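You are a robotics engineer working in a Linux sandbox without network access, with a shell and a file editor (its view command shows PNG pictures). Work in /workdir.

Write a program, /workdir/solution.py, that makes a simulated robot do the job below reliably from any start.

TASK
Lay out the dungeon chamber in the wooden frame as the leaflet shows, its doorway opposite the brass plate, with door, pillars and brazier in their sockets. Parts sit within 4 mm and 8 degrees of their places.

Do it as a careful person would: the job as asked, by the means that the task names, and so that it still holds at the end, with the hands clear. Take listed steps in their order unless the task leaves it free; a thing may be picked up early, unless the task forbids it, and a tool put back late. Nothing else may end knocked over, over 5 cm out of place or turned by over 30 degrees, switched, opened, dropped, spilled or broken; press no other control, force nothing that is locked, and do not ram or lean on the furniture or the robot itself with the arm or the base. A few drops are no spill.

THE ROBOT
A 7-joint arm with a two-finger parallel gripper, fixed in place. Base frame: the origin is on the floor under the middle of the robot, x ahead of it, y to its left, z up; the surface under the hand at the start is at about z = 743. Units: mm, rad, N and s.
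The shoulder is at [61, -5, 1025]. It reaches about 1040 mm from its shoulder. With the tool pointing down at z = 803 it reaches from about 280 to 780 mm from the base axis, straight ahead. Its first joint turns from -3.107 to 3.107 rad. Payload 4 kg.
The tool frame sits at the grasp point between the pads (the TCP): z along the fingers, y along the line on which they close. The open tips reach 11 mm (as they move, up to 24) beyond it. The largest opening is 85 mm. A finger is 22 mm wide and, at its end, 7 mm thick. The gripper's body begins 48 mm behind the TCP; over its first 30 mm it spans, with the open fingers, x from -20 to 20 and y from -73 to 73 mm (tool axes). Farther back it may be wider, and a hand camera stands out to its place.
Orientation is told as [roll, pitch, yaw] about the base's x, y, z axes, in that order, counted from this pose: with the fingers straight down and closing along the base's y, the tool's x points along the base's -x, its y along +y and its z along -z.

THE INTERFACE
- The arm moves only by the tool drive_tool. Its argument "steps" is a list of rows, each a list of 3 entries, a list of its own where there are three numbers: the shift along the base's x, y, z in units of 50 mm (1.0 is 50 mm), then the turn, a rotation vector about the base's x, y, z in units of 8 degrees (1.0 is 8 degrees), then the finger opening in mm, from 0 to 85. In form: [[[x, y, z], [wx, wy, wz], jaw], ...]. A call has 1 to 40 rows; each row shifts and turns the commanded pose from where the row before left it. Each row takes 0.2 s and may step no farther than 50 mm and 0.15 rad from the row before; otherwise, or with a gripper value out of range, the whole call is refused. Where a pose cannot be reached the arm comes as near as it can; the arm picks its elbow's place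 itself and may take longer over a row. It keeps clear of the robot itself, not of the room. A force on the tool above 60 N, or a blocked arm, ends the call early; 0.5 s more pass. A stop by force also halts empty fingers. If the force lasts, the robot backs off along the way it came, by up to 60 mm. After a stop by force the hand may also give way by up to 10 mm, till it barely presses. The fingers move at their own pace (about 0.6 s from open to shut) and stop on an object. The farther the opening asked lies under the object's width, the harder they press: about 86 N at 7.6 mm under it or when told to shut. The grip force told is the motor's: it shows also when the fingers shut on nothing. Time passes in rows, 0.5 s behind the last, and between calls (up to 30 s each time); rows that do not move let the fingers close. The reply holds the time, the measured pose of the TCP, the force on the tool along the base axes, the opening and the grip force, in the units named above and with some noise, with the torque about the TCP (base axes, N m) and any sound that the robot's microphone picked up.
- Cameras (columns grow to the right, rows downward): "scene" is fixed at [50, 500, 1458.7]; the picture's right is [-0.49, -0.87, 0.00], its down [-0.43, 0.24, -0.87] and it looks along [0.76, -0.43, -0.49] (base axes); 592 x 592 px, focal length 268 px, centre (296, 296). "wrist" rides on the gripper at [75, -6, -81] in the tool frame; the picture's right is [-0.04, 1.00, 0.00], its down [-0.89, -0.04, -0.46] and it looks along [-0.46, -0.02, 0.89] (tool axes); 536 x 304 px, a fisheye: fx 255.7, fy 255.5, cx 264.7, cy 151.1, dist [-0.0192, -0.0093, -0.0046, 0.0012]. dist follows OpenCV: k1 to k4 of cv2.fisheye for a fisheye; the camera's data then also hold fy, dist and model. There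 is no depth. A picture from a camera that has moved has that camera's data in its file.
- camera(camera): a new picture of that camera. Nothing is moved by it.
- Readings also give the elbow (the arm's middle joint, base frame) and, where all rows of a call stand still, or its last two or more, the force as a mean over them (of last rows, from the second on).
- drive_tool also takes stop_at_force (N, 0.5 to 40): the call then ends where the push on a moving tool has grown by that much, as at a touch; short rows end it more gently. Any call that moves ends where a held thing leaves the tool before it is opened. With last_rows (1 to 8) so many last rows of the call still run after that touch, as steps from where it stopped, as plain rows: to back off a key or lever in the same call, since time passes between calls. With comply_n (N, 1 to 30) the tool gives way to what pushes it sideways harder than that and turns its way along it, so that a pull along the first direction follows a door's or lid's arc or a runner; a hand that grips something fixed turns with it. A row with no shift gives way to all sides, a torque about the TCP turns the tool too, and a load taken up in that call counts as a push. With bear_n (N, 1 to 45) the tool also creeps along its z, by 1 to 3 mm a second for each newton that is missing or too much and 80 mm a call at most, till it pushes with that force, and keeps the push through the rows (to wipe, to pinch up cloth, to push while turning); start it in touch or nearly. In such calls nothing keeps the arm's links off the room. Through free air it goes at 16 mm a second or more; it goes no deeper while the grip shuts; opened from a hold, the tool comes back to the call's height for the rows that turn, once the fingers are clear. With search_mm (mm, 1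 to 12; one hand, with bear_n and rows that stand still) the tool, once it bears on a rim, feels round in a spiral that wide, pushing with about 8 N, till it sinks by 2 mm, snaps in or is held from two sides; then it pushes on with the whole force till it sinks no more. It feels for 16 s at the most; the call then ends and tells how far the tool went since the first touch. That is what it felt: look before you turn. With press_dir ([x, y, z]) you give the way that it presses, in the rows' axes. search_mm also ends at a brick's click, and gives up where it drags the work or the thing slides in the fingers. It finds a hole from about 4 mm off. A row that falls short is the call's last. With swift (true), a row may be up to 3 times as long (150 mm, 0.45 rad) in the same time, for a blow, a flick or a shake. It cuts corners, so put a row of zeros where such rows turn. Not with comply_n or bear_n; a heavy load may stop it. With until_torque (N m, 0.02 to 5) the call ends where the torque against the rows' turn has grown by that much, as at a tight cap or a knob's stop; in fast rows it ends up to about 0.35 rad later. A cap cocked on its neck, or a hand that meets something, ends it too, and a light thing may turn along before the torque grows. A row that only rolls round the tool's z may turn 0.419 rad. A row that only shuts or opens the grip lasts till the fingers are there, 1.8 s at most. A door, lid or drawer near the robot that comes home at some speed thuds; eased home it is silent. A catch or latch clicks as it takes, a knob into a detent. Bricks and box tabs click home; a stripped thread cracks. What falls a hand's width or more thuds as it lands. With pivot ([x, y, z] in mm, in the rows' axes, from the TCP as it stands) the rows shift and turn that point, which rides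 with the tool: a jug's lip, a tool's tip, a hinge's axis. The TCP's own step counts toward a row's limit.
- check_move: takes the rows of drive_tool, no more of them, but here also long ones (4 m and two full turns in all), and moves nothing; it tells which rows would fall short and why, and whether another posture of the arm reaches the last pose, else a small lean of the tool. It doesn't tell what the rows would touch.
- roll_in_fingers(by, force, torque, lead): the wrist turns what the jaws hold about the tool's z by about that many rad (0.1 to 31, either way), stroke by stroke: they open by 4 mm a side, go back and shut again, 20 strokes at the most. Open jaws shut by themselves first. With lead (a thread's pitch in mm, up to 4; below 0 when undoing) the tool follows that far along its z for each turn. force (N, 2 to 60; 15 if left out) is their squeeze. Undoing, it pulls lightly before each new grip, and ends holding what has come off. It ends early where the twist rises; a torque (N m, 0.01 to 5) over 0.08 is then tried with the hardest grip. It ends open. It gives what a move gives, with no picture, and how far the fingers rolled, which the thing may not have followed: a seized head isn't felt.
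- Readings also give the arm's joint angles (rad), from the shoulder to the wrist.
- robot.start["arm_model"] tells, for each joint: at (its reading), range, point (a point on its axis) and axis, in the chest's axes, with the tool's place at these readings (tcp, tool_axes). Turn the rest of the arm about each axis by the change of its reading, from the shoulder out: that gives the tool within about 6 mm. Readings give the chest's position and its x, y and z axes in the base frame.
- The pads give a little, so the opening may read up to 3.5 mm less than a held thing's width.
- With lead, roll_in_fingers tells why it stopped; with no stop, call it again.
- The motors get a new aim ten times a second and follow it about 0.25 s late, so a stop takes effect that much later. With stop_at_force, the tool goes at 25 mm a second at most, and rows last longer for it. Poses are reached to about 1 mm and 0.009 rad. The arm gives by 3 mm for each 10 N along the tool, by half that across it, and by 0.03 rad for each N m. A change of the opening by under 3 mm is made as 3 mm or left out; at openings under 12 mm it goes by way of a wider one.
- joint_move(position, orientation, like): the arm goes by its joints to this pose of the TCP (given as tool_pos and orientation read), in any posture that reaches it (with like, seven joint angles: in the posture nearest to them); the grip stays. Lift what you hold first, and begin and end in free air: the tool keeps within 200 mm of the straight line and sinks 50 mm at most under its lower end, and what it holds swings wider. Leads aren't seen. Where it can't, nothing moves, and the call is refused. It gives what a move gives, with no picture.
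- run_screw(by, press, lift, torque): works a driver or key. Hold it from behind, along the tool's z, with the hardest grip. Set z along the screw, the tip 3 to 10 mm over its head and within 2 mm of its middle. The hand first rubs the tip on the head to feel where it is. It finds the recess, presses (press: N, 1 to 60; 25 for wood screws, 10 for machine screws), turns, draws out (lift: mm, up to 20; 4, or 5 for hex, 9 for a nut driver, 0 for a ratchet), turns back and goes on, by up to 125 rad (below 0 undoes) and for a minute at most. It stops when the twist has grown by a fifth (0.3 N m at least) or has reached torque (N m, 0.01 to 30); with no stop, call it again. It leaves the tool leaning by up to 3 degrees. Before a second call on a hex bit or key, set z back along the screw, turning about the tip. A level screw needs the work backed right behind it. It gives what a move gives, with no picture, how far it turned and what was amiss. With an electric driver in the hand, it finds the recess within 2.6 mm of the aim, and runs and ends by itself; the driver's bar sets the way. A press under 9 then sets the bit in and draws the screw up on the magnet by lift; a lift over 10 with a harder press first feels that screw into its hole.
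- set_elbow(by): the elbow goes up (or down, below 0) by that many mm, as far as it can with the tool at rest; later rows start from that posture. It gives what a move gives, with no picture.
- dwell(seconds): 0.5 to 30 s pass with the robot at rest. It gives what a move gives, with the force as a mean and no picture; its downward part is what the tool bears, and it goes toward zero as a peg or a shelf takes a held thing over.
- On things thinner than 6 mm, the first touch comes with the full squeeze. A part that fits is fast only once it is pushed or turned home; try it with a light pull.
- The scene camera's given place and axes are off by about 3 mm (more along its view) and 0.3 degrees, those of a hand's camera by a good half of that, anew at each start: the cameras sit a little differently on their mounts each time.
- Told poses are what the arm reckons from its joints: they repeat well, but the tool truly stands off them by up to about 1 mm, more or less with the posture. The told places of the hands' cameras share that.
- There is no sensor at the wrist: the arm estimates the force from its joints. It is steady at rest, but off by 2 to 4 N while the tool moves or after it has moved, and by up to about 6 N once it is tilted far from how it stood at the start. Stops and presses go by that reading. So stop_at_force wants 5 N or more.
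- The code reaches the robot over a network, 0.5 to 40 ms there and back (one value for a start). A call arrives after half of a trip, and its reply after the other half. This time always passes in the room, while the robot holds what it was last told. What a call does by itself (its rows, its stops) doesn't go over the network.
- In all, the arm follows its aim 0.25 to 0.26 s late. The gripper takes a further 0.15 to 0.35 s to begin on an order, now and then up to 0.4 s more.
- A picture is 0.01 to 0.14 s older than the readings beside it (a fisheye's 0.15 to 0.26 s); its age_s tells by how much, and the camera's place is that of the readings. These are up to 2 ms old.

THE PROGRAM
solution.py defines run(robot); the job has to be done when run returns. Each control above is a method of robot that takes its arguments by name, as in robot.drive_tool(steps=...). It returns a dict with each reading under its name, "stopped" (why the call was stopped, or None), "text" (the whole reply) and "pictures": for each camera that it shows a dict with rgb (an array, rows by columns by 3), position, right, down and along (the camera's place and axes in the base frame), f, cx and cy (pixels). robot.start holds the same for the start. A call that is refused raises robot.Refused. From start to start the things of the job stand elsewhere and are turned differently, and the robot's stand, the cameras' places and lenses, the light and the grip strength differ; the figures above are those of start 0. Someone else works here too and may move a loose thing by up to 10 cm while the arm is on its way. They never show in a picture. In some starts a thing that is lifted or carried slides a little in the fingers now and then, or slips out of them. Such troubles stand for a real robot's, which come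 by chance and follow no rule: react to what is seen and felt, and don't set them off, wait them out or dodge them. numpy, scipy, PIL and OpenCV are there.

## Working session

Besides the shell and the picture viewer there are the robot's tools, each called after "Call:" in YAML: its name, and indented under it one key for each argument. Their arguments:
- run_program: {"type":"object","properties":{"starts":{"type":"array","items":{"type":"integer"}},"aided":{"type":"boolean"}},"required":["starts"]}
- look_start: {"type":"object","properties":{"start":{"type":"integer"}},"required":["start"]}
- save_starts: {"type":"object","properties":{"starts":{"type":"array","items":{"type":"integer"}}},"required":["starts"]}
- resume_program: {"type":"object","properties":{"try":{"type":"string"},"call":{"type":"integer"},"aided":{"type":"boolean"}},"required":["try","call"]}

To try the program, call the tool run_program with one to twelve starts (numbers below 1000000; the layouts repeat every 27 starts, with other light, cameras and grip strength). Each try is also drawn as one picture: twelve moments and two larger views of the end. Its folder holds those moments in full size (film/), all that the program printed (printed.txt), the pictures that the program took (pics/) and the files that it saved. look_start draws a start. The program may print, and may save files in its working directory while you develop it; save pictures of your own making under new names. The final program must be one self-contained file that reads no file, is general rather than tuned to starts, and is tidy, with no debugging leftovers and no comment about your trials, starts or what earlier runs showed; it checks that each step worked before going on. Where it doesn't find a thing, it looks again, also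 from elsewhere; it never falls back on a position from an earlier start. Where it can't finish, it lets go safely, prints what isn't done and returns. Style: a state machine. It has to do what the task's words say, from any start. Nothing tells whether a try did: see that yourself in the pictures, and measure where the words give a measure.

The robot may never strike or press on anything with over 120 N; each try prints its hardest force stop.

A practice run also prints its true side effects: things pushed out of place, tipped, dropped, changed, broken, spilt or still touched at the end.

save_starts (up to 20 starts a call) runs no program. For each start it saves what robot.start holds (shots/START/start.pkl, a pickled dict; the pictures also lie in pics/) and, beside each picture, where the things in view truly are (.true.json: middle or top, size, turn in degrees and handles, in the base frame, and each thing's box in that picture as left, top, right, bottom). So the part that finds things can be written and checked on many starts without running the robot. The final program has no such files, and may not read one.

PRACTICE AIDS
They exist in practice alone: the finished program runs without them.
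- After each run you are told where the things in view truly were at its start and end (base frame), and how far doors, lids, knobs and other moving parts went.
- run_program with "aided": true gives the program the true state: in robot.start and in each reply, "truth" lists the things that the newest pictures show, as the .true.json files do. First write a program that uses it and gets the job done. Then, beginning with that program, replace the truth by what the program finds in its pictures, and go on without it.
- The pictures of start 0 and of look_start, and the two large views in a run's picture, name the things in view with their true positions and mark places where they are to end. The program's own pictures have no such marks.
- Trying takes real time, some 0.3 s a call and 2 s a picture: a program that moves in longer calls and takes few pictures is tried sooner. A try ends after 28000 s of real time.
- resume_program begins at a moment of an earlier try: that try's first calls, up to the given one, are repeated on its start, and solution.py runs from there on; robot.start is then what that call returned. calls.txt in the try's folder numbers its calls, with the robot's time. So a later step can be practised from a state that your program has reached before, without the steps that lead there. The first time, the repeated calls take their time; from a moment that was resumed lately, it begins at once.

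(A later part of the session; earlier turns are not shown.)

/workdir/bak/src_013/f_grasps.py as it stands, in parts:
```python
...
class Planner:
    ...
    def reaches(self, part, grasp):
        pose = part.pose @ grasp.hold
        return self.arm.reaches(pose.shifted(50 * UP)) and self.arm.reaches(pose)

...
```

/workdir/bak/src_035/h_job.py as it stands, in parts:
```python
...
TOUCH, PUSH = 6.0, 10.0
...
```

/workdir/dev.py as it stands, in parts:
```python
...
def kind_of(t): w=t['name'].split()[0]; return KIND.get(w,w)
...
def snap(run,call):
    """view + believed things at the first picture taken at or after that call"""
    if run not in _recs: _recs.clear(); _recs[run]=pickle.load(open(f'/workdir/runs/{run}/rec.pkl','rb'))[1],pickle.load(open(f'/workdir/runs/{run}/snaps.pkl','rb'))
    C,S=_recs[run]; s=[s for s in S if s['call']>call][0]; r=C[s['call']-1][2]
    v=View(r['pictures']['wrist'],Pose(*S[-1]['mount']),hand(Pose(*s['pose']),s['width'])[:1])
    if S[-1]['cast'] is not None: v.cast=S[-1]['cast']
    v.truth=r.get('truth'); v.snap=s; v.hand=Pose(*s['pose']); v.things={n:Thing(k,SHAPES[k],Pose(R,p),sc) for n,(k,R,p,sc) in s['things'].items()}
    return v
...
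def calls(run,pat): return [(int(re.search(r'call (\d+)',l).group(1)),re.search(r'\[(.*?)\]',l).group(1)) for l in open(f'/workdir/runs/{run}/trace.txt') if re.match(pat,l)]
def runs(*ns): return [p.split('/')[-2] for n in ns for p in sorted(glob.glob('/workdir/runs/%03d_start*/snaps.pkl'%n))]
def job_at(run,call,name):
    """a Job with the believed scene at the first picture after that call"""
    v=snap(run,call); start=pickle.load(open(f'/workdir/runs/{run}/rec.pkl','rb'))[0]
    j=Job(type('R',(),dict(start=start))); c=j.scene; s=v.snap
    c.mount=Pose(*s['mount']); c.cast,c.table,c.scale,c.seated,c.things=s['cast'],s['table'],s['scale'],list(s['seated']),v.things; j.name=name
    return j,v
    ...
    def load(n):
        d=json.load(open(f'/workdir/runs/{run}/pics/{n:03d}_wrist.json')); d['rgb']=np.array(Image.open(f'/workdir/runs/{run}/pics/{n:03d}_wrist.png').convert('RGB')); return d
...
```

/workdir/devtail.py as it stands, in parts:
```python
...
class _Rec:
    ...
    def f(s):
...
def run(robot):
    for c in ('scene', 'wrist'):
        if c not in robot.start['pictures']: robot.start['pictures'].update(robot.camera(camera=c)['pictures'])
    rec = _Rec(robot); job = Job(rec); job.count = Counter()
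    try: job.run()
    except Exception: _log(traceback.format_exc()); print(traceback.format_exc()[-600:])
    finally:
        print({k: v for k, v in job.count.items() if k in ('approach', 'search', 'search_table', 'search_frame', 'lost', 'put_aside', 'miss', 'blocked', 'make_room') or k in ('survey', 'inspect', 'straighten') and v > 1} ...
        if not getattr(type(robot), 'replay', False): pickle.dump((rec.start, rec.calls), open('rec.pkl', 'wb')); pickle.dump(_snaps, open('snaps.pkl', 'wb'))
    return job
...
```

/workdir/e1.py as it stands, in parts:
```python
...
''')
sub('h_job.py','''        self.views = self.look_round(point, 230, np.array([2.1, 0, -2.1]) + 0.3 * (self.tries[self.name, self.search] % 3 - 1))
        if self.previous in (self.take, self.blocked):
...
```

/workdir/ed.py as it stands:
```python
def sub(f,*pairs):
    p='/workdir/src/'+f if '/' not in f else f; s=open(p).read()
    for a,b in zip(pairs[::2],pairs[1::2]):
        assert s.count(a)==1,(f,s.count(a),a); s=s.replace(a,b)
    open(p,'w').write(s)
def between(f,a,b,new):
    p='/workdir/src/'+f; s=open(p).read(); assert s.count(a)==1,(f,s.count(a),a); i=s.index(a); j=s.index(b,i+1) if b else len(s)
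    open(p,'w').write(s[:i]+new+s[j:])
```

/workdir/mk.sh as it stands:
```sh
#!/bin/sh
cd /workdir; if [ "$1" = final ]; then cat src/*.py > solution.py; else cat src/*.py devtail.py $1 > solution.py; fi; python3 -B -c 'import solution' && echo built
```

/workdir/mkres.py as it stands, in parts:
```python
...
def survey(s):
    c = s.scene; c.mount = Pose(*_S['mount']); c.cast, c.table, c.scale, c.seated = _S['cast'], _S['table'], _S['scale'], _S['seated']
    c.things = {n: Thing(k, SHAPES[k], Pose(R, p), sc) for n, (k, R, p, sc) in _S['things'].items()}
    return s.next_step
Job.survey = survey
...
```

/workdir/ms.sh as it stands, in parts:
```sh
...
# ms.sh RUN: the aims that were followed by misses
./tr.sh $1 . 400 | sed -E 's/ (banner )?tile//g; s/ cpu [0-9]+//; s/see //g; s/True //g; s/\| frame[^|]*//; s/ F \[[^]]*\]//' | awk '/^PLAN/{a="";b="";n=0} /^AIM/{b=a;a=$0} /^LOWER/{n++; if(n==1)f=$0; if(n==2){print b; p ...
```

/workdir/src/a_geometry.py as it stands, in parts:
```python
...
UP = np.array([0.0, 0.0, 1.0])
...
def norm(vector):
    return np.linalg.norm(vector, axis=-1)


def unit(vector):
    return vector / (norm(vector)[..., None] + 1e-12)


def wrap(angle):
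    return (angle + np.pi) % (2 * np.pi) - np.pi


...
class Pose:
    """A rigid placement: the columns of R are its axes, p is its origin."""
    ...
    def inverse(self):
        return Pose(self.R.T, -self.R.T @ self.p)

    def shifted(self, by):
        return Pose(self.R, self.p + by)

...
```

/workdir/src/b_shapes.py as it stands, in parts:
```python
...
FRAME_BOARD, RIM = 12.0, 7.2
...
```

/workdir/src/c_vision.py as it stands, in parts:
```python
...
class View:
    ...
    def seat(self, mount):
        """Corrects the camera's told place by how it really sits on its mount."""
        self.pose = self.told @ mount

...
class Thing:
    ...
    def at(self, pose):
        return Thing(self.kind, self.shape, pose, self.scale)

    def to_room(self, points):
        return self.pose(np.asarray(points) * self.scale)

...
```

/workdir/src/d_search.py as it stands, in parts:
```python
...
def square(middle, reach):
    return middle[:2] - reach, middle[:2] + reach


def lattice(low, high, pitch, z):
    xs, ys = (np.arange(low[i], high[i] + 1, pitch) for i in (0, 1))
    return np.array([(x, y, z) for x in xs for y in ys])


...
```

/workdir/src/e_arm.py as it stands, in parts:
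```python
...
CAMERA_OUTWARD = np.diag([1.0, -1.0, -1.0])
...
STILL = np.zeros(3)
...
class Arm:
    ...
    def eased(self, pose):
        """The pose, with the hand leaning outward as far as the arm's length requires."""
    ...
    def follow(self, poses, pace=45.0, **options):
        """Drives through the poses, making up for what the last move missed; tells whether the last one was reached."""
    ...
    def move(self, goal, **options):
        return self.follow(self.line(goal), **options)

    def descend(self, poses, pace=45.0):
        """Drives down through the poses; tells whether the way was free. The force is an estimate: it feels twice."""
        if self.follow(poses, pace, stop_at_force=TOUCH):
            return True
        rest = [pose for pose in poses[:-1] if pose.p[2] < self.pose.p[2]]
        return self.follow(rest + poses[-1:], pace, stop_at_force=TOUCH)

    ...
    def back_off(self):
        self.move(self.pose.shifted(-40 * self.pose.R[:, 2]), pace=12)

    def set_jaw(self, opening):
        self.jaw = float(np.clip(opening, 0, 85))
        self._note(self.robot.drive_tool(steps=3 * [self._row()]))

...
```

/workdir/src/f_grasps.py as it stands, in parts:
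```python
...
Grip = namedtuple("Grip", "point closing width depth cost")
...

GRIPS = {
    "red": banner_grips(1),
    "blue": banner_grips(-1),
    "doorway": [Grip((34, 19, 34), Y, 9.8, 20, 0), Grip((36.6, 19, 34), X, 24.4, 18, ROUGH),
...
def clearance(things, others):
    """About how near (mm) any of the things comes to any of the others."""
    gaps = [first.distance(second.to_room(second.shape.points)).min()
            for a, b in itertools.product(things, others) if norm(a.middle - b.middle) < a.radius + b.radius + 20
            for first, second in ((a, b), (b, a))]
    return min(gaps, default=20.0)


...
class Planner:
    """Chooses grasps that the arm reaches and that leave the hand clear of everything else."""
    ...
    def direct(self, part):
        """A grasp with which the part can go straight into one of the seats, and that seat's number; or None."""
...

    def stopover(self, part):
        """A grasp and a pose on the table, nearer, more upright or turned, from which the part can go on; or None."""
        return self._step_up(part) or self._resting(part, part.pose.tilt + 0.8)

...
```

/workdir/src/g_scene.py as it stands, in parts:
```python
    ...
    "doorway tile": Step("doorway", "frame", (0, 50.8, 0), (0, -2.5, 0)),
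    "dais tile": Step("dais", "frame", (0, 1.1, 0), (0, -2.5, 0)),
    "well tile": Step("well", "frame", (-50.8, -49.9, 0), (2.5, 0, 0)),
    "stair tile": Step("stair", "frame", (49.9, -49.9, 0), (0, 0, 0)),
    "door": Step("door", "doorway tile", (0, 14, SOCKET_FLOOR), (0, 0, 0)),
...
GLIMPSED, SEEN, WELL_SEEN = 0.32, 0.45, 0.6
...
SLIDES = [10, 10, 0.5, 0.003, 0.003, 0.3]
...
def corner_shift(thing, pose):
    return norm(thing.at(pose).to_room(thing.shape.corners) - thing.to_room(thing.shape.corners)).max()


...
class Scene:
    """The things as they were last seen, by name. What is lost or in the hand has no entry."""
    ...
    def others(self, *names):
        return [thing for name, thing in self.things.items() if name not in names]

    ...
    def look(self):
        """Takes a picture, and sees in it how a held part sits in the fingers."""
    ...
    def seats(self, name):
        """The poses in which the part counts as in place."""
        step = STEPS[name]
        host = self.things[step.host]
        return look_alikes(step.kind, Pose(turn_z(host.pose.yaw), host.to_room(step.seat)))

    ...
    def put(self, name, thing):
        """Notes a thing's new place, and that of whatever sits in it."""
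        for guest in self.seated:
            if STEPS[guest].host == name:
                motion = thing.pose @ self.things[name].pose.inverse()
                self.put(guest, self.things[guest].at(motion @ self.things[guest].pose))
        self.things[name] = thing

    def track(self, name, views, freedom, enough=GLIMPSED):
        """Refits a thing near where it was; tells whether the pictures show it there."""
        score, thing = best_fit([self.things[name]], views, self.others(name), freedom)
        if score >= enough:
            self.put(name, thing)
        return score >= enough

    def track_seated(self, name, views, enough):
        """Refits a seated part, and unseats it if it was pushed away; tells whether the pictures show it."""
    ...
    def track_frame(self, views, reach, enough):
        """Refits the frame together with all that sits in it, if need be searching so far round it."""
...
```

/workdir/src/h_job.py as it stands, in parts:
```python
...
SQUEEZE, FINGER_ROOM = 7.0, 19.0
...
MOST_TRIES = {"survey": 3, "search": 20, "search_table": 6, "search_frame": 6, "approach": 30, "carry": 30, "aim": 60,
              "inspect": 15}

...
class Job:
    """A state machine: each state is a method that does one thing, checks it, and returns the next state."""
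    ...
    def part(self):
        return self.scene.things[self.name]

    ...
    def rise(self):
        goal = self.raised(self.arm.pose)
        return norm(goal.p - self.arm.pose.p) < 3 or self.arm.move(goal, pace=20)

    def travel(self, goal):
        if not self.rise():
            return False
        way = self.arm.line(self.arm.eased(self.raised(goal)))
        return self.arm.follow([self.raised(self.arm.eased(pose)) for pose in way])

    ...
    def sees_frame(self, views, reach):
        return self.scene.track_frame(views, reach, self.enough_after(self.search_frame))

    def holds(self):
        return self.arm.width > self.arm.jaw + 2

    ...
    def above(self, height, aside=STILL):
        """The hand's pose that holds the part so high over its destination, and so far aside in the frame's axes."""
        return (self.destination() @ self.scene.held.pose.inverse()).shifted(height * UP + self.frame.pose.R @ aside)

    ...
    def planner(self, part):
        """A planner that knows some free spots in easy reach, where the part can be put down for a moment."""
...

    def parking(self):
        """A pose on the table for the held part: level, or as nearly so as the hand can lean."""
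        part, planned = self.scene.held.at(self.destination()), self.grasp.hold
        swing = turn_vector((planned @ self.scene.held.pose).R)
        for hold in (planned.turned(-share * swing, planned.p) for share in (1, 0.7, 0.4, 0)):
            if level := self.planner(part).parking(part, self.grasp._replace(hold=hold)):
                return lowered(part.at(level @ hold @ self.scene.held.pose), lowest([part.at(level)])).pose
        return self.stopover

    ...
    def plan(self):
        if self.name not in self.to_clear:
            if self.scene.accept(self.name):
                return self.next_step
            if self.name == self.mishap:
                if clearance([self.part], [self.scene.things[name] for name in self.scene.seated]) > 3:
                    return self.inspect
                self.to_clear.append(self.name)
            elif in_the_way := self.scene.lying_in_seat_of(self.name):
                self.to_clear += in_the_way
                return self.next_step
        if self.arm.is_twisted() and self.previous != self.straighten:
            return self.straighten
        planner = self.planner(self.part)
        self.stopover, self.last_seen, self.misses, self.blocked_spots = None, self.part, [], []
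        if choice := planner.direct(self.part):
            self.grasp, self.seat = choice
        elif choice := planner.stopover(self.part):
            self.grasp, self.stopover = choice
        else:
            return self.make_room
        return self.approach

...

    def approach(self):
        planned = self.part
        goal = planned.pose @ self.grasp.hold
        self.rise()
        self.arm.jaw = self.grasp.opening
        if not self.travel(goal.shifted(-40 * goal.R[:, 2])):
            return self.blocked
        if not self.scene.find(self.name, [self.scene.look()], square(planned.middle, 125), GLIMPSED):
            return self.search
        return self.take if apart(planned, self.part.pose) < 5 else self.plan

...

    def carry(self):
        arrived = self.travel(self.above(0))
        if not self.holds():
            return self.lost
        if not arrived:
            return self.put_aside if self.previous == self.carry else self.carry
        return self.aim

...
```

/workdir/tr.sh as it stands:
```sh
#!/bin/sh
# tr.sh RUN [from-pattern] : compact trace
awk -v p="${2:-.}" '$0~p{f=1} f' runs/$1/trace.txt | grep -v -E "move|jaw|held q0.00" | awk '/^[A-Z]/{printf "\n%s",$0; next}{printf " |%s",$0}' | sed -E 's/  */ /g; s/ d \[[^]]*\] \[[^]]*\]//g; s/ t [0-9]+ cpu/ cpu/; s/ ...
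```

```bash
cd /workdir && python3 - <<'E'
from ed import *
sub('f_grasps.py','''GRIPS = {
''','''GRIPS = {
    "frame": [Grip((x, -83.5, RIM), Y, 15.3, 4.6, x / 25) for x in (0, 25)],
''','''    def stopover(self, part):''','''    def serves_seat(self, part):
        """Whether any grasp at all can hold the part in its seat."""
        return not self.seats or bool(self.direct(part.at(self.seats[0])))

    def stopover(self, part):''')
sub('h_job.py','''        if choice := planner.direct(self.part):
            self.grasp, self.seat = choice
''','''        if choice := planner.direct(self.part):
            self.grasp, self.seat = choice
        elif not planner.serves_seat(self.part) and self.way_into_reach().any():
            return self.pull_frame
''','''    def parking(self):''','''    def way_into_reach(self):
        """The frame's shortest shift, onto free table if there is any, that lets the upright hand reach the doorway."""
        loose = self.scene.others("frame", *self.scene.seated)
        over_door = Pose(CAMERA_OUTWARD, self.frame.to_room((0, 65, 130)))
        shifts = [s for s in lattice((-120, -90), (0, 90), 15, 0) if self.arm.reaches(over_door.shifted(s))]
        room = [min(15, clearance([self.frame.at(self.frame.pose.shifted(s))], loose)) for s in shifts]
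        return shifts[np.argmin(norm(np.array(shifts)) - 2 * np.array(room))] if shifts else STILL

    def parking(self):''','''    def approach(self):''','''    def pull_frame(self):
        """The seat is out of reach: the frame is drawn nearer by its rim or, once the floor is laid, by the dais."""
        name = "dais tile" if "stair tile" in self.scene.seated else "frame"
        handle, frame, shift = self.scene.things[name], self.frame, self.way_into_reach()
        choice = Planner(self.arm, self.scene.table, self.scene.others(name), [handle.pose], [], []).direct(handle)
        if not choice:
            return self.search_frame
        grasp, goal = choice[0], handle.pose @ choice[0].hold
        self.rise()
        self.arm.jaw = grasp.opening
        self.travel(goal.shifted(-40 * goal.R[:, 2]))
        if not self.sees_frame([self.scene.look()], 15) or corner_shift(frame, self.frame.pose) > 5:
            return self.search_frame
        if self.arm.descend([goal.shifted(-40 * goal.R[:, 2]), goal]):
            self.arm.set_jaw(grasp.width - SQUEEZE)
            if self.holds():
                self.arm.follow([goal.shifted(shift)], pace=5, stop_at_force=3 * PUSH)
            self.arm.set_jaw(grasp.opening)
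        self.arm.back_off()
        return self.search_frame

    def approach(self):''','''    def carry(self):
        arrived = self.travel(self.above(0))
''','''    def carry(self):
        goal = self.above(0)
        if not self.stopover and (goal.inverse() @ self.arm.eased(goal)).tilt > 0.02:
            return self.put_aside
        arrived = self.travel(goal)
''','''              "inspect": 15}''','''              "inspect": 15, "pull_frame": 4}''')
E
./mk.sh; awk 'length>120' src/*.py; python3 - <<'E'
from dev import *
np.set_printoptions(precision=1,suppress=True,linewidth=200)
for R,pat in (('047_start49','PLAN .doorway'),('047_start75','PLAN .red'),('047_start75','PLAN .doorway'),('047_start75','PLAN .stair'),('047_start75','PLAN .door]'),('047_start75','PLAN .right'),('047_start75','PLAN .braz'),('047_start71','PLAN .door]')):
  for d in (0,50,95):
    c,name=calls(R,pat)[0]; j,v=job_at(R,c,name); s=j.scene
    s.put('frame',j.frame.at(j.frame.pose.shifted(d*unit(j.frame.pose.p*[1,1,0]))))
    t=time.time(); ok=j.planner(j.part).serves_seat(j.part); w=j.way_into_reach()
    n="dais tile" if "stair tile" in s.seated else "frame"; h=s.things[n]
    ch=Planner(j.arm,s.table,s.others(n),[h.pose],[],[]).direct(h)
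    print(R,name,j.frame.pose.p[:2],ok,w,n,ch and (ch[0].cost,ch[0].hold.p),'%.1f s'%(time.time()-t))
E
```

```text
built
047_start49 doorway tile [730.7   3.3] False [-45   0   0] frame (np.float64(0.0), array([ -0. , -88. ,  27.2])) 0.3 s
047_start49 doorway tile [780.7   3.5] False [-90   0   0] frame (np.float64(0.0), array([ -0. , -88. ,  27.2])) 0.2 s
047_start49 doorway tile [825.7   3.7] False [0. 0. 0.] frame (np.float64(0.0), array([ -0. , -88. ,  27.2])) 0.2 s
047_start75 red banner tile [703.2 -33.5] True [-15   0   0] frame (np.float64(0.0), array([  0. , -85.2,  27.1])) 0.3 s
047_start75 red banner tile [753.2 -35.8] True [-60   0   0] frame (np.float64(0.0), array([  0. , -85.2,  27.1])) 0.2 s
047_start75 red banner tile [798.1 -38. ] True [-105    0    0] frame (np.float64(0.0), array([  0. , -85.2,  27.1])) 0.2 s
047_start75 doorway tile [703.7 -33.1] True [-15   0   0] frame (np.float64(0.0), array([  0. , -85.2,  27.1])) 0.3 s
047_start75 doorway tile [753.6 -35.4] False [-60   0   0] frame (np.float64(0.0), array([  0. , -85.2,  27.1])) 0.3 s
047_start75 doorway tile [798.6 -37.5] False [-105    0    0] frame (np.float64(0.0), array([  0. , -85.2,  27.1])) 0.2 s
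047_start75 stair tile [704.2 -32.9] True [-15   0   0] frame (np.float64(1.0), array([ 25.6, -85.2,  27.1])) 0.2 s
047_start75 stair tile [754.2 -35.2] True [-60   0   0] frame (np.float64(1.0), array([ 25.6, -85.2,  27.1])) 0.2 s
047_start75 stair tile [799.1 -37.3] True [-105    0    0] frame (np.float64(1.0), array([ 25.6, -85.2,  27.1])) 0.2 s
047_start75 door [706.  -33.6] True [-15   0   0] dais tile (np.float64(0.0), array([-0.1,  0. , 37.9])) 0.2 s
047_start75 door [755.9 -36. ] False [-60   0   0] dais tile (np.float64(0.0), array([-0.1,  0. , 37.9])) 0.2 s
047_start75 door [800.8 -38.1] False [-105    0    0] dais tile (np.float64(3.86), array([ 0. , -1.8, 36. ])) 0.2 s
047_start75 right pillar [705.3 -33.6] True [-15   0   0] dais tile (np.float64(0.0), array([-0. ,  0. , 37.9])) 0.4 s
047_start75 right pillar [755.2 -36. ] True [-60   0   0] dais tile (np.float64(0.0), array([-0. ,  0. , 37.9])) 0.3 s
047_start75 right pillar [800.2 -38.2] True [-105    0    0] dais tile (np.float64(8.39), array([ 0. , -2.3, 40.6])) 0.4 s
047_start75 brazier [705.6 -33.1] True [-15   0   0] dais tile (np.float64(0.0), array([-0.1,  0. , 37.9])) 0.3 s
047_start75 brazier [755.6 -35.4] True [-60   0   0] dais tile (np.float64(0.0), array([-0.1,  0. , 37.9])) 0.3 s
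047_start75 brazier [800.5 -37.5] True [-105    0    0] dais tile (np.float64(9.9), array([ 0. , -2.5, 42.1])) 0.3 s
047_start71 door [615.4 250.6] True [0 0 0] dais tile (np.float64(0.0), array([ 0. ,  0. , 37.9])) 0.2 s
047_start71 door [661.7 269.5] False [-30   0   0] dais tile (np.float64(0.0), array([ 0. ,  0. , 37.9])) 0.2 s
047_start71 door [703.4 286.4] False [-60 -45   0] dais tile (np.float64(0.0), array([ 0. ,  0. , 37.9])) 0.2 s
```

```bash
cd /workdir && python3 - <<'E'
from ed import *
sub('h_job.py','(0, 65, 130)','(0, 66, 110)','lattice((-120, -90), (0, 90), 15, 0)','lattice((-180, -96), (0, 96), 12, 0)')
E
cat > extra.py <<'E'
_plan = Job.plan; _once = [1]
@functools.wraps(_plan)
def _plan2(s):
    if s.name == 'door' and _once and s.frame.pose.p[1] > 40:
        _once.pop(); s.way_into_reach = lambda: 75 * unit(s.frame.pose.p * [1, 1, 0]); s.last_seen = s.part
        r = s.pull_frame(); del s.way_into_reach; return r
    return _plan(s)
Job.plan = _plan2
E
sed -i "s/'blocked', 'make_room')/'blocked', 'make_room', 'pull_frame')/" devtail.py; ./mk.sh extra.py
```

```text
built
```

Call:
run_program:
  starts: [49,71]
  aided: true

```text
start 49: the program ran to its end; ended at 495 s after 257 calls; force stops 0; side effects: none; picture: runs/048_start49/film.png
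truly, at the start (base frame, mm): terrain frame middle [665.0, -6.0, 752.0], turned -105.0 degrees; red banner tile middle [506.0, -170.0, 766.0], turned 117.0 degrees; blue banner tile middle [580.0, -299.0, 766.0], turned -107.0 degrees; doorway tile middle [629.0, 246.0, 766.0], turned -114.0 degrees; dais tile middle [608.0, 376.0, 756.0], turned -25.0 degrees; well tile middle [784.0, 206.0, 766.0], turned 174.0 degrees; stair tile middle [695.0, -228.0, 766.0], turned -128.0 degrees; arched door middle [795.0, 275.0, 773.0], turned -99.0 degrees; stone pillar middle [662.0, -363.0, 772.0], turned -126.0 degrees; stone pillar middle [459.0, -355.0, 772.0], turned -108.0 degrees; brazier middle [692.0, 226.0, 766.0], turned -105.0 degrees
truly, at the end (base frame, mm): terrain frame middle [665.0, -6.0, 752.0], turned -105.0 degrees; red banner tile middle [713.0, 64.0, 779.0], turned -105.0 degrees; blue banner tile middle [670.0, -90.0, 779.0], turned -105.0 degrees; doorway tile middle [717.0, -20.0, 779.0], turned -105.0 degrees; dais tile middle [666.0, -6.0, 769.0], turned 75.0 degrees; well tile middle [629.0, 60.0, 779.0], turned -105.0 degrees; stair tile middle [600.0, -42.0, 779.0], turned -105.0 degrees; arched door middle [731.0, -25.0, 790.0], turned -105.0 degrees; stone pillar middle [697.0, 55.0, 789.0], turned -15.0 degrees; stone pillar middle [661.0, -75.0, 789.0], turned -16.0 degrees; brazier middle [667.0, -6.0, 801.0], turned -106.0 degrees; leaflet middle [990.0, 57.0, 877.0], turned -89.0 degrees
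The chamber is laid out.
{'approach': 12, 'blocked': 1, 'search': 1} cpu 96

start 71: the program ran to its end; ended at 584 s after 284 calls; force stops 0; side effects: none; picture: runs/048_start71/film.png
truly, at the start (base frame, mm): terrain frame middle [615.0, 250.0, 759.0], turned -74.0 degrees; red banner tile middle [704.0, 503.0, 773.0], turned -42.0 degrees; blue banner tile middle [525.0, -4.0, 773.0], turned -92.0 degrees; doorway tile middle [816.0, 149.0, 773.0], turned -69.0 degrees; dais tile middle [400.0, 506.0, 763.0], turned -16.0 degrees; well tile middle [624.0, 73.0, 773.0], turned 25.0 degrees; stair tile middle [436.0, 363.0, 773.0], turned -93.0 degrees; arched door middle [744.0, -4.0, 779.0], turned 40.0 degrees; stone pillar middle [679.0, -8.0, 778.0], turned -28.0 degrees; stone pillar middle [579.0, 596.0, 778.0], turned -60.0 degrees; brazier middle [611.0, 436.0, 773.0], turned -124.0 degrees
truly, at the end (base frame, mm): terrain frame middle [650.0, 259.0, 759.0], turned -74.0 degrees; red banner tile middle [654.0, 340.0, 785.0], turned -74.0 degrees; blue banner tile middle [696.0, 191.0, 785.0], turned -74.0 degrees; doorway tile middle [699.0, 273.0, 785.0], turned -74.0 degrees; dais tile middle [650.0, 258.0, 775.0], turned 106.0 degrees; well tile middle [586.0, 294.0, 785.0], turned -74.0 degrees; stair tile middle [614.0, 196.0, 785.0], turned -74.0 degrees; arched door middle [713.0, 277.0, 796.0], turned 106.0 degrees; stone pillar middle [645.0, 325.0, 795.0], turned 106.0 degrees; stone pillar middle [681.0, 200.0, 795.0], turned 16.0 degrees; brazier middle [650.0, 258.0, 806.0], turned -164.0 degrees; leaflet middle [979.0, 258.0, 891.0], turned -78.0 degrees
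The chamber is laid out.
{'approach': 11, 'pull_frame': 2, 'search_frame': 2, 'search': 2} cpu 138
```

```bash
cd /workdir && python3 mkres.py 047_start49 'doorway tile' && sed -i "s/^    return s.next_step\$/    c.put('frame', s.frame.at(s.frame.pose.shifted([-66, -10, 0]))); return s.next_step/" extra.py && ./mk.sh extra.py && grep -c "\-66" solution.py
```

```text
built
resume 047_start49 at call 78
built
2
```

Call:
resume_program:
  try: "047_start49"
  call: 78
  aided: true

```text
start 49: the program ran to its end; ended at 935 s after 363 calls; force stops 0; side effects: none; picture: runs/049_start49/film.png
truly, at the start (base frame, mm): terrain frame middle [665.0, -6.0, 752.0], turned -105.0 degrees; red banner tile middle [506.0, -170.0, 766.0], turned 117.0 degrees; blue banner tile middle [580.0, -299.0, 766.0], turned -107.0 degrees; doorway tile middle [629.0, 246.0, 766.0], turned -114.0 degrees; dais tile middle [608.0, 376.0, 756.0], turned -25.0 degrees; well tile middle [784.0, 206.0, 766.0], turned 174.0 degrees; stair tile middle [695.0, -228.0, 766.0], turned -128.0 degrees; arched door middle [795.0, 275.0, 773.0], turned -99.0 degrees; stone pillar middle [662.0, -363.0, 772.0], turned -126.0 degrees; stone pillar middle [459.0, -355.0, 772.0], turned -108.0 degrees; brazier middle [692.0, 226.0, 766.0], turned -105.0 degrees
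truly, at the end (base frame, mm): terrain frame middle [699.0, 5.0, 752.0], turned -105.0 degrees; red banner tile middle [746.0, 76.0, 779.0], turned -105.0 degrees; blue banner tile middle [704.0, -79.0, 779.0], turned -105.0 degrees; doorway tile middle [750.0, -9.0, 779.0], turned -105.0 degrees; dais tile middle [700.0, 6.0, 769.0], turned 75.0 degrees; well tile middle [662.0, 71.0, 779.0], turned -105.0 degrees; stair tile middle [635.0, -31.0, 779.0], turned -105.0 degrees; arched door middle [765.0, -13.0, 790.0], turned -105.0 degrees; stone pillar middle [730.0, 66.0, 789.0], turned -15.0 degrees; stone pillar middle [695.0, -62.0, 789.0], turned -16.0 degrees; brazier middle [700.0, 6.0, 801.0], turned -105.0 degrees; leaflet middle [990.0, 57.0, 877.0], turned -89.0 degrees
The chamber is laid out.
{'straighten': 4, 'approach': 13, 'search_frame': 4, 'put_aside': 2, 'inspect': 5, 'pull_frame': 3, 'search': 5} cpu 201
```

```bash
cd /workdir && ./tr.sh 049_start49 . 230 | grep -E "^(SEARCH|PULL|PUT|STRA|INSP|PLAN .door)" | sed -E 's/hold \[[^]]*\]//; s/ cpu [0-9]+//; s/\| held[^|]*//g' | cut -c1-150; grep -A8 "^PULL" runs/049_start49/trace.txt | grep -E "move|jaw|stop"
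```

```text
STRAIGHTEN [None] call 1
PLAN [doorway tile] call 1 | cost 0.0 width 10.3  stopover None q [ 0.4 1.1 0. 0.9 -0. 1.1 0.7] tilt 0
SEARCH_FRAME [doorway tile] call 10 | see frame True q0.
PUT_ASIDE [doorway tile] call 16
PLAN [doorway tile] call 25 | cost 0.0 width 10.3  stopover [520.2 60. 742.3] q [0.2 0.8 0. 1.7 0. 0.7 1.1] tilt 0
INSPECT [doorway tile] call 25 | see frame True q0.63 err [-0.2 -0.6 0.4] yaw -0.5 tilt 0/0 | see red banner tile True q0.66 err [-0.9 -1.3 -0.6] yaw 
PLAN [doorway tile] call 32 | cost 0.0 width 10.3  stopover None q [0.2 0.8 0. 1.7 0. 0.7 1.1] tilt 0
PULL_FRAME [doorway tile] call 32 | see frame True q0.73 err [-0.6 -0.4 0.7] yaw -0.7 tilt 0/0 | !! stop 37 stopped in row 4: the held thing left the 
SEARCH_FRAME [doorway tile] call 39 | see frame True q0.62 err [-0.2 -1.1 1.4] yaw -0.5 tilt 0/0
SEARCH [doorway tile] call 46 | see doorway tile True q0.69 err [ 0.7 -0.6 -0. ] yaw 0.1 tilt 0/0
PLAN [doorway tile] call 52 | cost 0.0 width 10.3  stopover None q [0.2 0.8 0. 1.7 0. 0.7 1.1] tilt 0
STRAIGHTEN [doorway tile] call 52
PLAN [doorway tile] call 54 | cost 0.0 width 10.3  stopover None q [0.2 0.8 0. 1.7 0. 0.7 1.1] tilt 0
PULL_FRAME [doorway tile] call 54 | see frame True q0.72 err [-0.7 -0.8 0.4] yaw -0.7 tilt 0/0
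SEARCH_FRAME [doorway tile] call 60 | see frame True q0.69 err [ 0. -0.8 1.4] yaw -0.5 tilt 0/0
SEARCH [doorway tile] call 67 | see doorway tile True q0.70 err [ 0.4 -0.5 0.5] yaw 0.1 tilt 0/0
PLAN [doorway tile] call 73 | cost 0.0 width 10.3  stopover None q [0.2 0.8 0. 1.7 0. 0.7 1.1] tilt 0
STRAIGHTEN [doorway tile] call 73
PLAN [doorway tile] call 75 | cost 0.0 width 10.3  stopover None q [0.2 0.8 0. 1.7 0. 0.7 1.1] tilt 0
PULL_FRAME [doorway tile] call 75 | see frame True q0.72 err [ 0.5 -0.5 0.9] yaw -0.5 tilt 0/0
SEARCH_FRAME [doorway tile] call 82 | see frame True q0.49 err [-0.4 -0.9 0.1] yaw -0.1 tilt 0/0
SEARCH [doorway tile] call 89 | see doorway tile True q0.70 err [ 0.4 -0.4 0.5] yaw 0.0 tilt 0/0
PLAN [doorway tile] call 95 | cost 0.0 width 10.3  stopover None q [0.2 0.8 0. 1.7 0. 0.7 1.1] tilt 0
STRAIGHTEN [doorway tile] call 95
PLAN [doorway tile] call 97 | cost 0.0 width 10.3  stopover None q [ 0. 0.7 0. 1.8 -0. 0.7 1.2] tilt 0
PUT_ASIDE [doorway tile] call 107
PLAN [doorway tile] call 117 | cost 0.0 width 10.3  stopover [499.9 99.9 742.3] q [ 0.1 0.7 0. 1.8 -0. 0.6 1.2] tilt 0
INSPECT [doorway tile] call 117 | see frame True q0.49 err [-1.1 -4.6 1.2] yaw -0.4 tilt 0/0 | see red banner tile True q0.73 err [-0. -1.2 0.5] yaw -
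SEARCH [blue banner tile] call 124 | see blue banner tile True q0.58 err [ 0.3 -0.8 -0.6] yaw -0.5 tilt 0/0 | see stair tile True q0.83 err [-0.7 -0.6
PLAN [doorway tile] call 149 | cost 0.0 width 10.3  stopover None q [ 0.2 0.7 0. 1.8 -0. 0.6 -0.5] tilt 0
INSPECT [doorway tile] call 149 | see frame True q0.49 err [-0.7 -2.9 0.3] yaw -0.3 tilt 1/0 | see red banner tile True q0.67 err [-0. -0.8 0.2] yaw -
SEARCH [red banner tile] call 156 | see red banner tile True q0.50 err [ 0.3 -0.9 0.8] yaw -0.4 tilt 1/0 | see blue banner tile True q0.72 err [-0.2 0
PLAN [doorway tile] call 181 | cost 0.0 width 10.3  stopover None q [ 0.3 0.7 0. 1.8 -0. 0.7 -0.5] tilt 0
INSPECT [doorway tile] call 181 | see frame True q0.69 err [-0.4 -0.9 1. ] yaw -0.1 tilt 0/0 | see red banner tile True q0.71 err [ 0. -0.7 0.1] yaw 0
PLAN [doorway tile] call 188 | cost 0.0 width 10.3  stopover None q [ 0.1 0.7 0. 1.8 -0. 0.6 1.2] tilt 0
PLAN [door] call 265 | cost 11.4 width 10.2  stopover [560. 280. 742.3] q [ 0.2 1.3 0. 0.4 -0.5 1.2 1.4] tilt 0
PLAN [door] call 282 | cost 0.0 width 10.2  stopover None q [0.5 0.9 0. 1.3 0. 0.9 0.9] tilt 0
INSPECT [None] call 354 | see frame True q0.66 err [ 0. -0.4 0.6] yaw -0.1 tilt 0/0 | see red banner tile True q0.75 err [-0.3 -1.6 -0.2] yaw -0.1 til
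     move 6.0 True  off [ 0.  -0.5  0.5] F [0.5 0.4 0.8]
     jaw 9.1 -> 16.4 55.0
   !! stop 37 stopped in row 4: the held thing left the tool; the commanded pose is now the measured one 
     move 30.0 False stopped off [25.9  0.1  4.4] F [ 1.3  1.2 -0.7]
     move 6.0 True  off [-0.4  0.2  0.5] F [ 0.7  2.  -0.7]
     jaw 9.1 -> 8.4 0.1
     move 6.0 True  off [-0.3 -0.5 -1.1] F [0.5 2.  0.2]
     jaw 9.1 -> 16.8 60.8
     move 30.0 True  off [ 2.9 -0.2 -0.3] F [ 6.3  0.7 -0.3]
```

```bash
cd /workdir && ./tr.sh 049_start49 "call 97 " 250 | sed -n 5,9p | cut -c1-200; python3 - <<'E'
from ed import *
sub('h_job.py','''        if self.arm.descend([goal.shifted(-40 * goal.R[:, 2]), goal]):
            self.arm.set_jaw(grasp.width - SQUEEZE)
            if self.holds():
                self.arm.follow([goal.shifted(shift)], pace=5, stop_at_force=3 * PUSH)
''','''        if self.arm.descend([goal.shifted(-40 * goal.R[:, 2]), goal.shifted(2 * UP)]):
            self.arm.move(goal.shifted(-10 * UP), pace=2, stop_at_force=TOUCH)
            self.arm.move(self.arm.pose.shifted(1.2 * UP))
            self.arm.set_jaw(grasp.width - 4)
            if self.holds():
                self.arm.move(self.arm.pose.shifted(shift + 4 * unit(shift)), pace=5, stop_at_force=3 * PUSH)
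''')
E
python3 mkres.py 047_start49 'doorway tile'
```

```text
CARRY [doorway tile] call 102 cpu 42
AIM [doorway tile] call 104 cpu 42 | held q0.30/0.67 err [-0.4 -1.3 -0.8] yaw -0.4 tilt 4/4 | see frame True q0.55 err [-1.8 -3.4 0.4] yaw -0.9 tilt 0/0
PUT_ASIDE [doorway tile] call 107 cpu 44
CARRY [doorway tile] call 108 cpu 44
AIM [doorway tile] call 109 cpu 44 | held q0.30/0.71 err [ 0.3 -1.5 -0.6] yaw -0.6 tilt 1/1
built
resume 047_start49 at call 78
```

Call:
resume_program:
  try: "047_start49"
  call: 78
  aided: true

```text
start 49: the program ran to its end; ended at 767 s after 289 calls; force stops 0; side effects: none; picture: runs/050_start49/film.png
truly, at the start (base frame, mm): terrain frame middle [665.0, -6.0, 752.0], turned -105.0 degrees; red banner tile middle [506.0, -170.0, 766.0], turned 117.0 degrees; blue banner tile middle [580.0, -299.0, 766.0], turned -107.0 degrees; doorway tile middle [629.0, 246.0, 766.0], turned -114.0 degrees; dais tile middle [608.0, 376.0, 756.0], turned -25.0 degrees; well tile middle [784.0, 206.0, 766.0], turned 174.0 degrees; stair tile middle [695.0, -228.0, 766.0], turned -128.0 degrees; arched door middle [795.0, 275.0, 773.0], turned -99.0 degrees; stone pillar middle [662.0, -363.0, 772.0], turned -126.0 degrees; stone pillar middle [459.0, -355.0, 772.0], turned -108.0 degrees; brazier middle [692.0, 226.0, 766.0], turned -105.0 degrees
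truly, at the end (base frame, mm): terrain frame middle [696.0, 5.0, 752.0], turned -105.0 degrees; red banner tile middle [743.0, 75.0, 779.0], turned -105.0 degrees; blue banner tile middle [701.0, -79.0, 779.0], turned -105.0 degrees; doorway tile middle [747.0, -10.0, 779.0], turned -105.0 degrees; dais tile middle [697.0, 4.0, 769.0], turned 75.0 degrees; well tile middle [658.0, 70.0, 779.0], turned -105.0 degrees; stair tile middle [631.0, -33.0, 779.0], turned -105.0 degrees; arched door middle [762.0, -14.0, 790.0], turned -105.0 degrees; stone pillar middle [727.0, 65.0, 789.0], turned -15.0 degrees; stone pillar middle [692.0, -63.0, 789.0], turned -15.0 degrees; brazier middle [697.0, 4.0, 801.0], turned -105.0 degrees; leaflet middle [990.0, 57.0, 877.0], turned -89.0 degrees
The chamber is laid out.
{'straighten': 2, 'pull_frame': 1, 'search_frame': 1, 'search': 3, 'approach': 12, 'put_aside': 1, 'inspect': 4} cpu 178
```

```bash
cd /workdir && python3 - <<'E'
from dev import *
np.set_printoptions(precision=1,suppress=True,linewidth=200)
R='050_start49'
st,C=pickle.load(open(f'runs/{R}/rec.pkl','rb'))
for i in range(2,16):
    n,k,r=C[i]
    if n=='camera': print(i+1,[(kind_of(t),t['centre'],t['yaw']) for t in r['truth'] if kind_of(t) in('red','blue','frame')])
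    else: print(i+1,len(k.get('steps',[])),r.get('tool_pos'),r.get('force'),r.get('width'),bool(r.get('stopped')))
E
./tr.sh 050_start49 . 330 | grep -E "^(SEARCH|PUT|INSP|AIM .doorw|PLAN .(red|blue))" | sed -E 's/hold \[[^]]*\]//; s/ cpu [0-9]+//; s/\| held[^|]*//g; s/ banner tile//g; s/ tilt [0-9/]*//g' | cut -c1-200
```

```text
3 14 [646.0, 27.5, 863.7] [1.2, 0.4, -1.2] 30.4 False
4 [('frame', [731.0, 4.0, 752.0], -105.0), ('red', [778.0, 73.0, 779.0], -105.0), ('blue', [735.0, -80.0, 779.0], -105.0)]
5 3 [645.1, 26.1, 783.2] [-0.5, 1.5, 1.5] 30.4 False
6 7 [646.7, 26.0, 778.3] [-1.0, 1.8, 0.8] 30.4 True
7 2 [646.9, 26.1, 779.5] [-1.0, 1.5, 0.4] 30.4 False
8 3 [646.4, 26.3, 779.6] [-3.4, 2.1, 0.3] 16.8 False
9 10 [610.4, 26.6, 780.2] [7.3, 1.8, 0.4] 16.8 False
10 3 [610.4, 26.5, 780.3] [1.1, 1.3, 0.4] 30.4 False
11 5 [609.8, 26.6, 820.3] [-0.3, 0.6, -0.9] 30.4 False
12 5 [609.8, 26.5, 863.0] [0.1, 0.3, 0.0] 30.4 False
13 8 [740.1, 12.5, 980.3] [0.3, 1.1, 0.0] 30.4 False
14 [('frame', [696.0, 5.0, 752.0], -105.0), ('red', [742.0, 71.0, 779.0], -105.0), ('blue', [702.0, -75.0, 779.0], -104.0)]
15 18 [735.0, -9.6, 981.3] [0.6, 1.4, 0.4] 30.4 False
16 [('frame', [696.0, 5.0, 752.0], -105.0), ('red', [742.0, 71.0, 779.0], -105.0), ('blue', [702.0, -75.0, 779.0], -104.0)]
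SEARCH_FRAME [doorway tile] call 11 | see frame True q0.49 err [-0.3 -1.5 0.6] yaw -0.4
SEARCH [doorway tile] call 18 | see doorway tile True q0.68 err [ 0.1 -1.5 -0.5] yaw 0.1 | see dais tile True q0.79 err [ 0.5 -1.4 -0.6] yaw -0.1 | see brazier True q0.56 err [ 0.2 -1.6 0.1] yaw -2.7
AIM [doorway tile] call 31 | see frame True q0.56 err [-1.9 -1.8 0.2] yaw -0.9
PUT_ASIDE [doorway tile] call 34
AIM [doorway tile] call 36 
AIM [doorway tile] call 38 
INSPECT [doorway tile] call 44 | see frame True q0.54 err [-1.1 -4.3 0.7] yaw -0.5 | see red True q0.75 err [-0.3 -1.5 -0. ] yaw -0.4 | see blue True q0.73 err [-0.5 -0.9 0. ] yaw -0.0
SEARCH [blue] call 51 | see blue True q0.45 err [-0.4 -1.4 -0.8] yaw 0.0 | see stair tile True q0.79 err [-0.7 -0.4 0.6] yaw 0.0
PLAN [blue] call 57 | cost 0.0 width 10.3  stopover None q [-0.1 1. 0. 1. 0. 1.1 -0.1]
INSPECT [doorway tile] call 76 | see frame True q0.58 err [-0.4 -1.8 0.4] yaw -0.6 | see red True q0.69 err [-0.3 -1.6 -0. ] yaw -0.3 | see blue True q0.70 err [ 0.2 -0.6 -0.4] yaw -0.3
SEARCH [red] call 83 | see red True q0.54 err [ 0. -1.3 0.9] yaw -0.3 | see well tile True q0.74 err [ 0.7 -1.4 1.1] yaw -0.7
PLAN [red] call 89 | cost 0.0 width 10.3  stopover None q [ 0.1 1.2 0. 0.6 -0. 1.3 -0.4]
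INSPECT [doorway tile] call 106 | see frame True q0.66 err [-0.6 -1.9 1.1] yaw -0.4 | see red True q0.72 err [-0.1 -1.8 0.3] yaw -0.4 | see blue True q0.71 err [ 0.2 -1. 0.5] yaw -0.2
AIM [doorway tile] call 120 | see frame True q0.68 err [-0.4 -2. 0.4] yaw -0.5
AIM [doorway tile] call 122 | see frame True q0.72 err [-0.4 -2. 0.1] yaw -0.4
INSPECT [None] call 280 | see frame True q0.63 err [-0.6 -1.8 0.5] yaw -0.2 | see red True q0.67 err [-0.5 -1.8 -0.3] yaw -0.2 | see blue True q0.66 err [-0.2 -1.3 -0.3] yaw -0.3 | see doorway tile Tr
```

```bash
cd /workdir && cat > t28.py <<'E'
from dev import *
np.set_printoptions(precision=1,suppress=True,linewidth=200)
A=[]
for run in runs(*range(33,51))[int(sys.argv[1])::2]:
    for c0,name in calls(run,'INSPECT'):
        try: v=snap(run,c0); V=[v]; [V.append(snap(run,V[-1].snap['call'])) for _ in range(2)]
        except Exception: continue
        if not v.truth: continue
        c=Scene.__new__(Scene); s=v.snap; c.table,c.scale,c.seated,c.things=s['table'],s['scale'],list(s['seated']),v.things
        t=[t for t in v.truth if kind_of(t)=='frame'][0]
        def e(): f=c.things['frame']; return np.r_[f.pose.p[:2]-t['centre'][:2],f.pose.p[2]-c.table-12*c.scale,np.degrees(wrap(f.pose.yaw-np.radians(t['yaw'])))]
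        c.track_frame(V,135,SEEN); a=e(); ok=c.track('frame',V,SLIDES); b=e()
        was=list(c.seated); bad=[k for k in was if not (c.track_seated(k,V,GLIMPSED) and k in c.seated)]
        A.append(np.r_[a,b])
        if norm(a[:2])>2.3 or norm(b[:2])>2.3 or bad or not ok: print(run,c0,name,a,b,ok,bad,flush=True)
print(len(A),np.sqrt(np.mean(np.square(A),0)).round(2).tolist())
E
export OMP_NUM_THREADS=1; timeout 570 python3 t28.py 0 > /tmp/a0 & timeout 570 python3 t28.py 1 > /tmp/a1; wait; cat /tmp/a0 /tmp/a1
```

```text
040_start43 178 well tile [-0.4 -0.   0.3  0.3] [-1.   0.2 -0.   0.2] True ['dais tile']
040_start48 82 blue banner tile [-1.7 -1.5  0.3  0.5] [-1.5 -1.3  0.2  0.4] True []
050_start49 44 doorway tile [-1.1 -4.4  0.1 -0.5] [-0.4 -1.3  0.  -0.4] True ['red banner tile', 'blue banner tile']
050_start49 76 doorway tile [-0.4 -1.8 -0.2 -0.6] [-0.3 -1.3 -0.3 -0.4] True ['red banner tile']
51 [0.83, 0.97, 0.46, 0.31, 0.82, 0.71, 0.36, 0.26]
035_start197 138 None [ 2.5 -0.4  0.9 -0.2] [ 1.2 -0.5  0.2 -0.4] True []
040_start44 162 doorway tile [  0.2 -22.1  -0.1  -6.3] [  0.2 -22.1  -0.1  -6.3] False ['red banner tile', 'blue banner tile']
040_start44 187 doorway tile [ 0.7 -0.1  0.9 -0.2] [0.2 0.9 0.7 0. ] True ['red banner tile', 'blue banner tile']
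040_start44 205 doorway tile [ 0.6  0.2  0.2 -0. ] [ 0.4 -0.1  0.5  0. ] True ['red banner tile', 'blue banner tile']
040_start44 223 doorway tile [ 0.5  0.3  0.4 -0.1] [ 0.5  1.1  0.6 -0.1] True ['red banner tile', 'blue banner tile']
040_start44 300 red banner tile [-0.5  0.5  0.4 -0.2] [ 0.4  0.3  0.4 -0.1] True ['blue banner tile']
040_start50 89 blue banner tile [ 2.1 -1.2  1.  -0.6] [ 1.9 -1.2  1.  -0.6] True []
049_start49 117 doorway tile [-1.1 -4.6  0.7 -0.4] [-0.4 -1.1  0.2 -0.2] True ['red banner tile', 'blue banner tile']
049_start49 149 doorway tile [-0.6 -2.9 -0.3 -0.3] [-0.2 -0.5 -0.2 -0.1] True ['red banner tile']
50 [0.75, 3.3, 0.57, 0.96, 0.66, 3.2, 0.45, 0.95]
```

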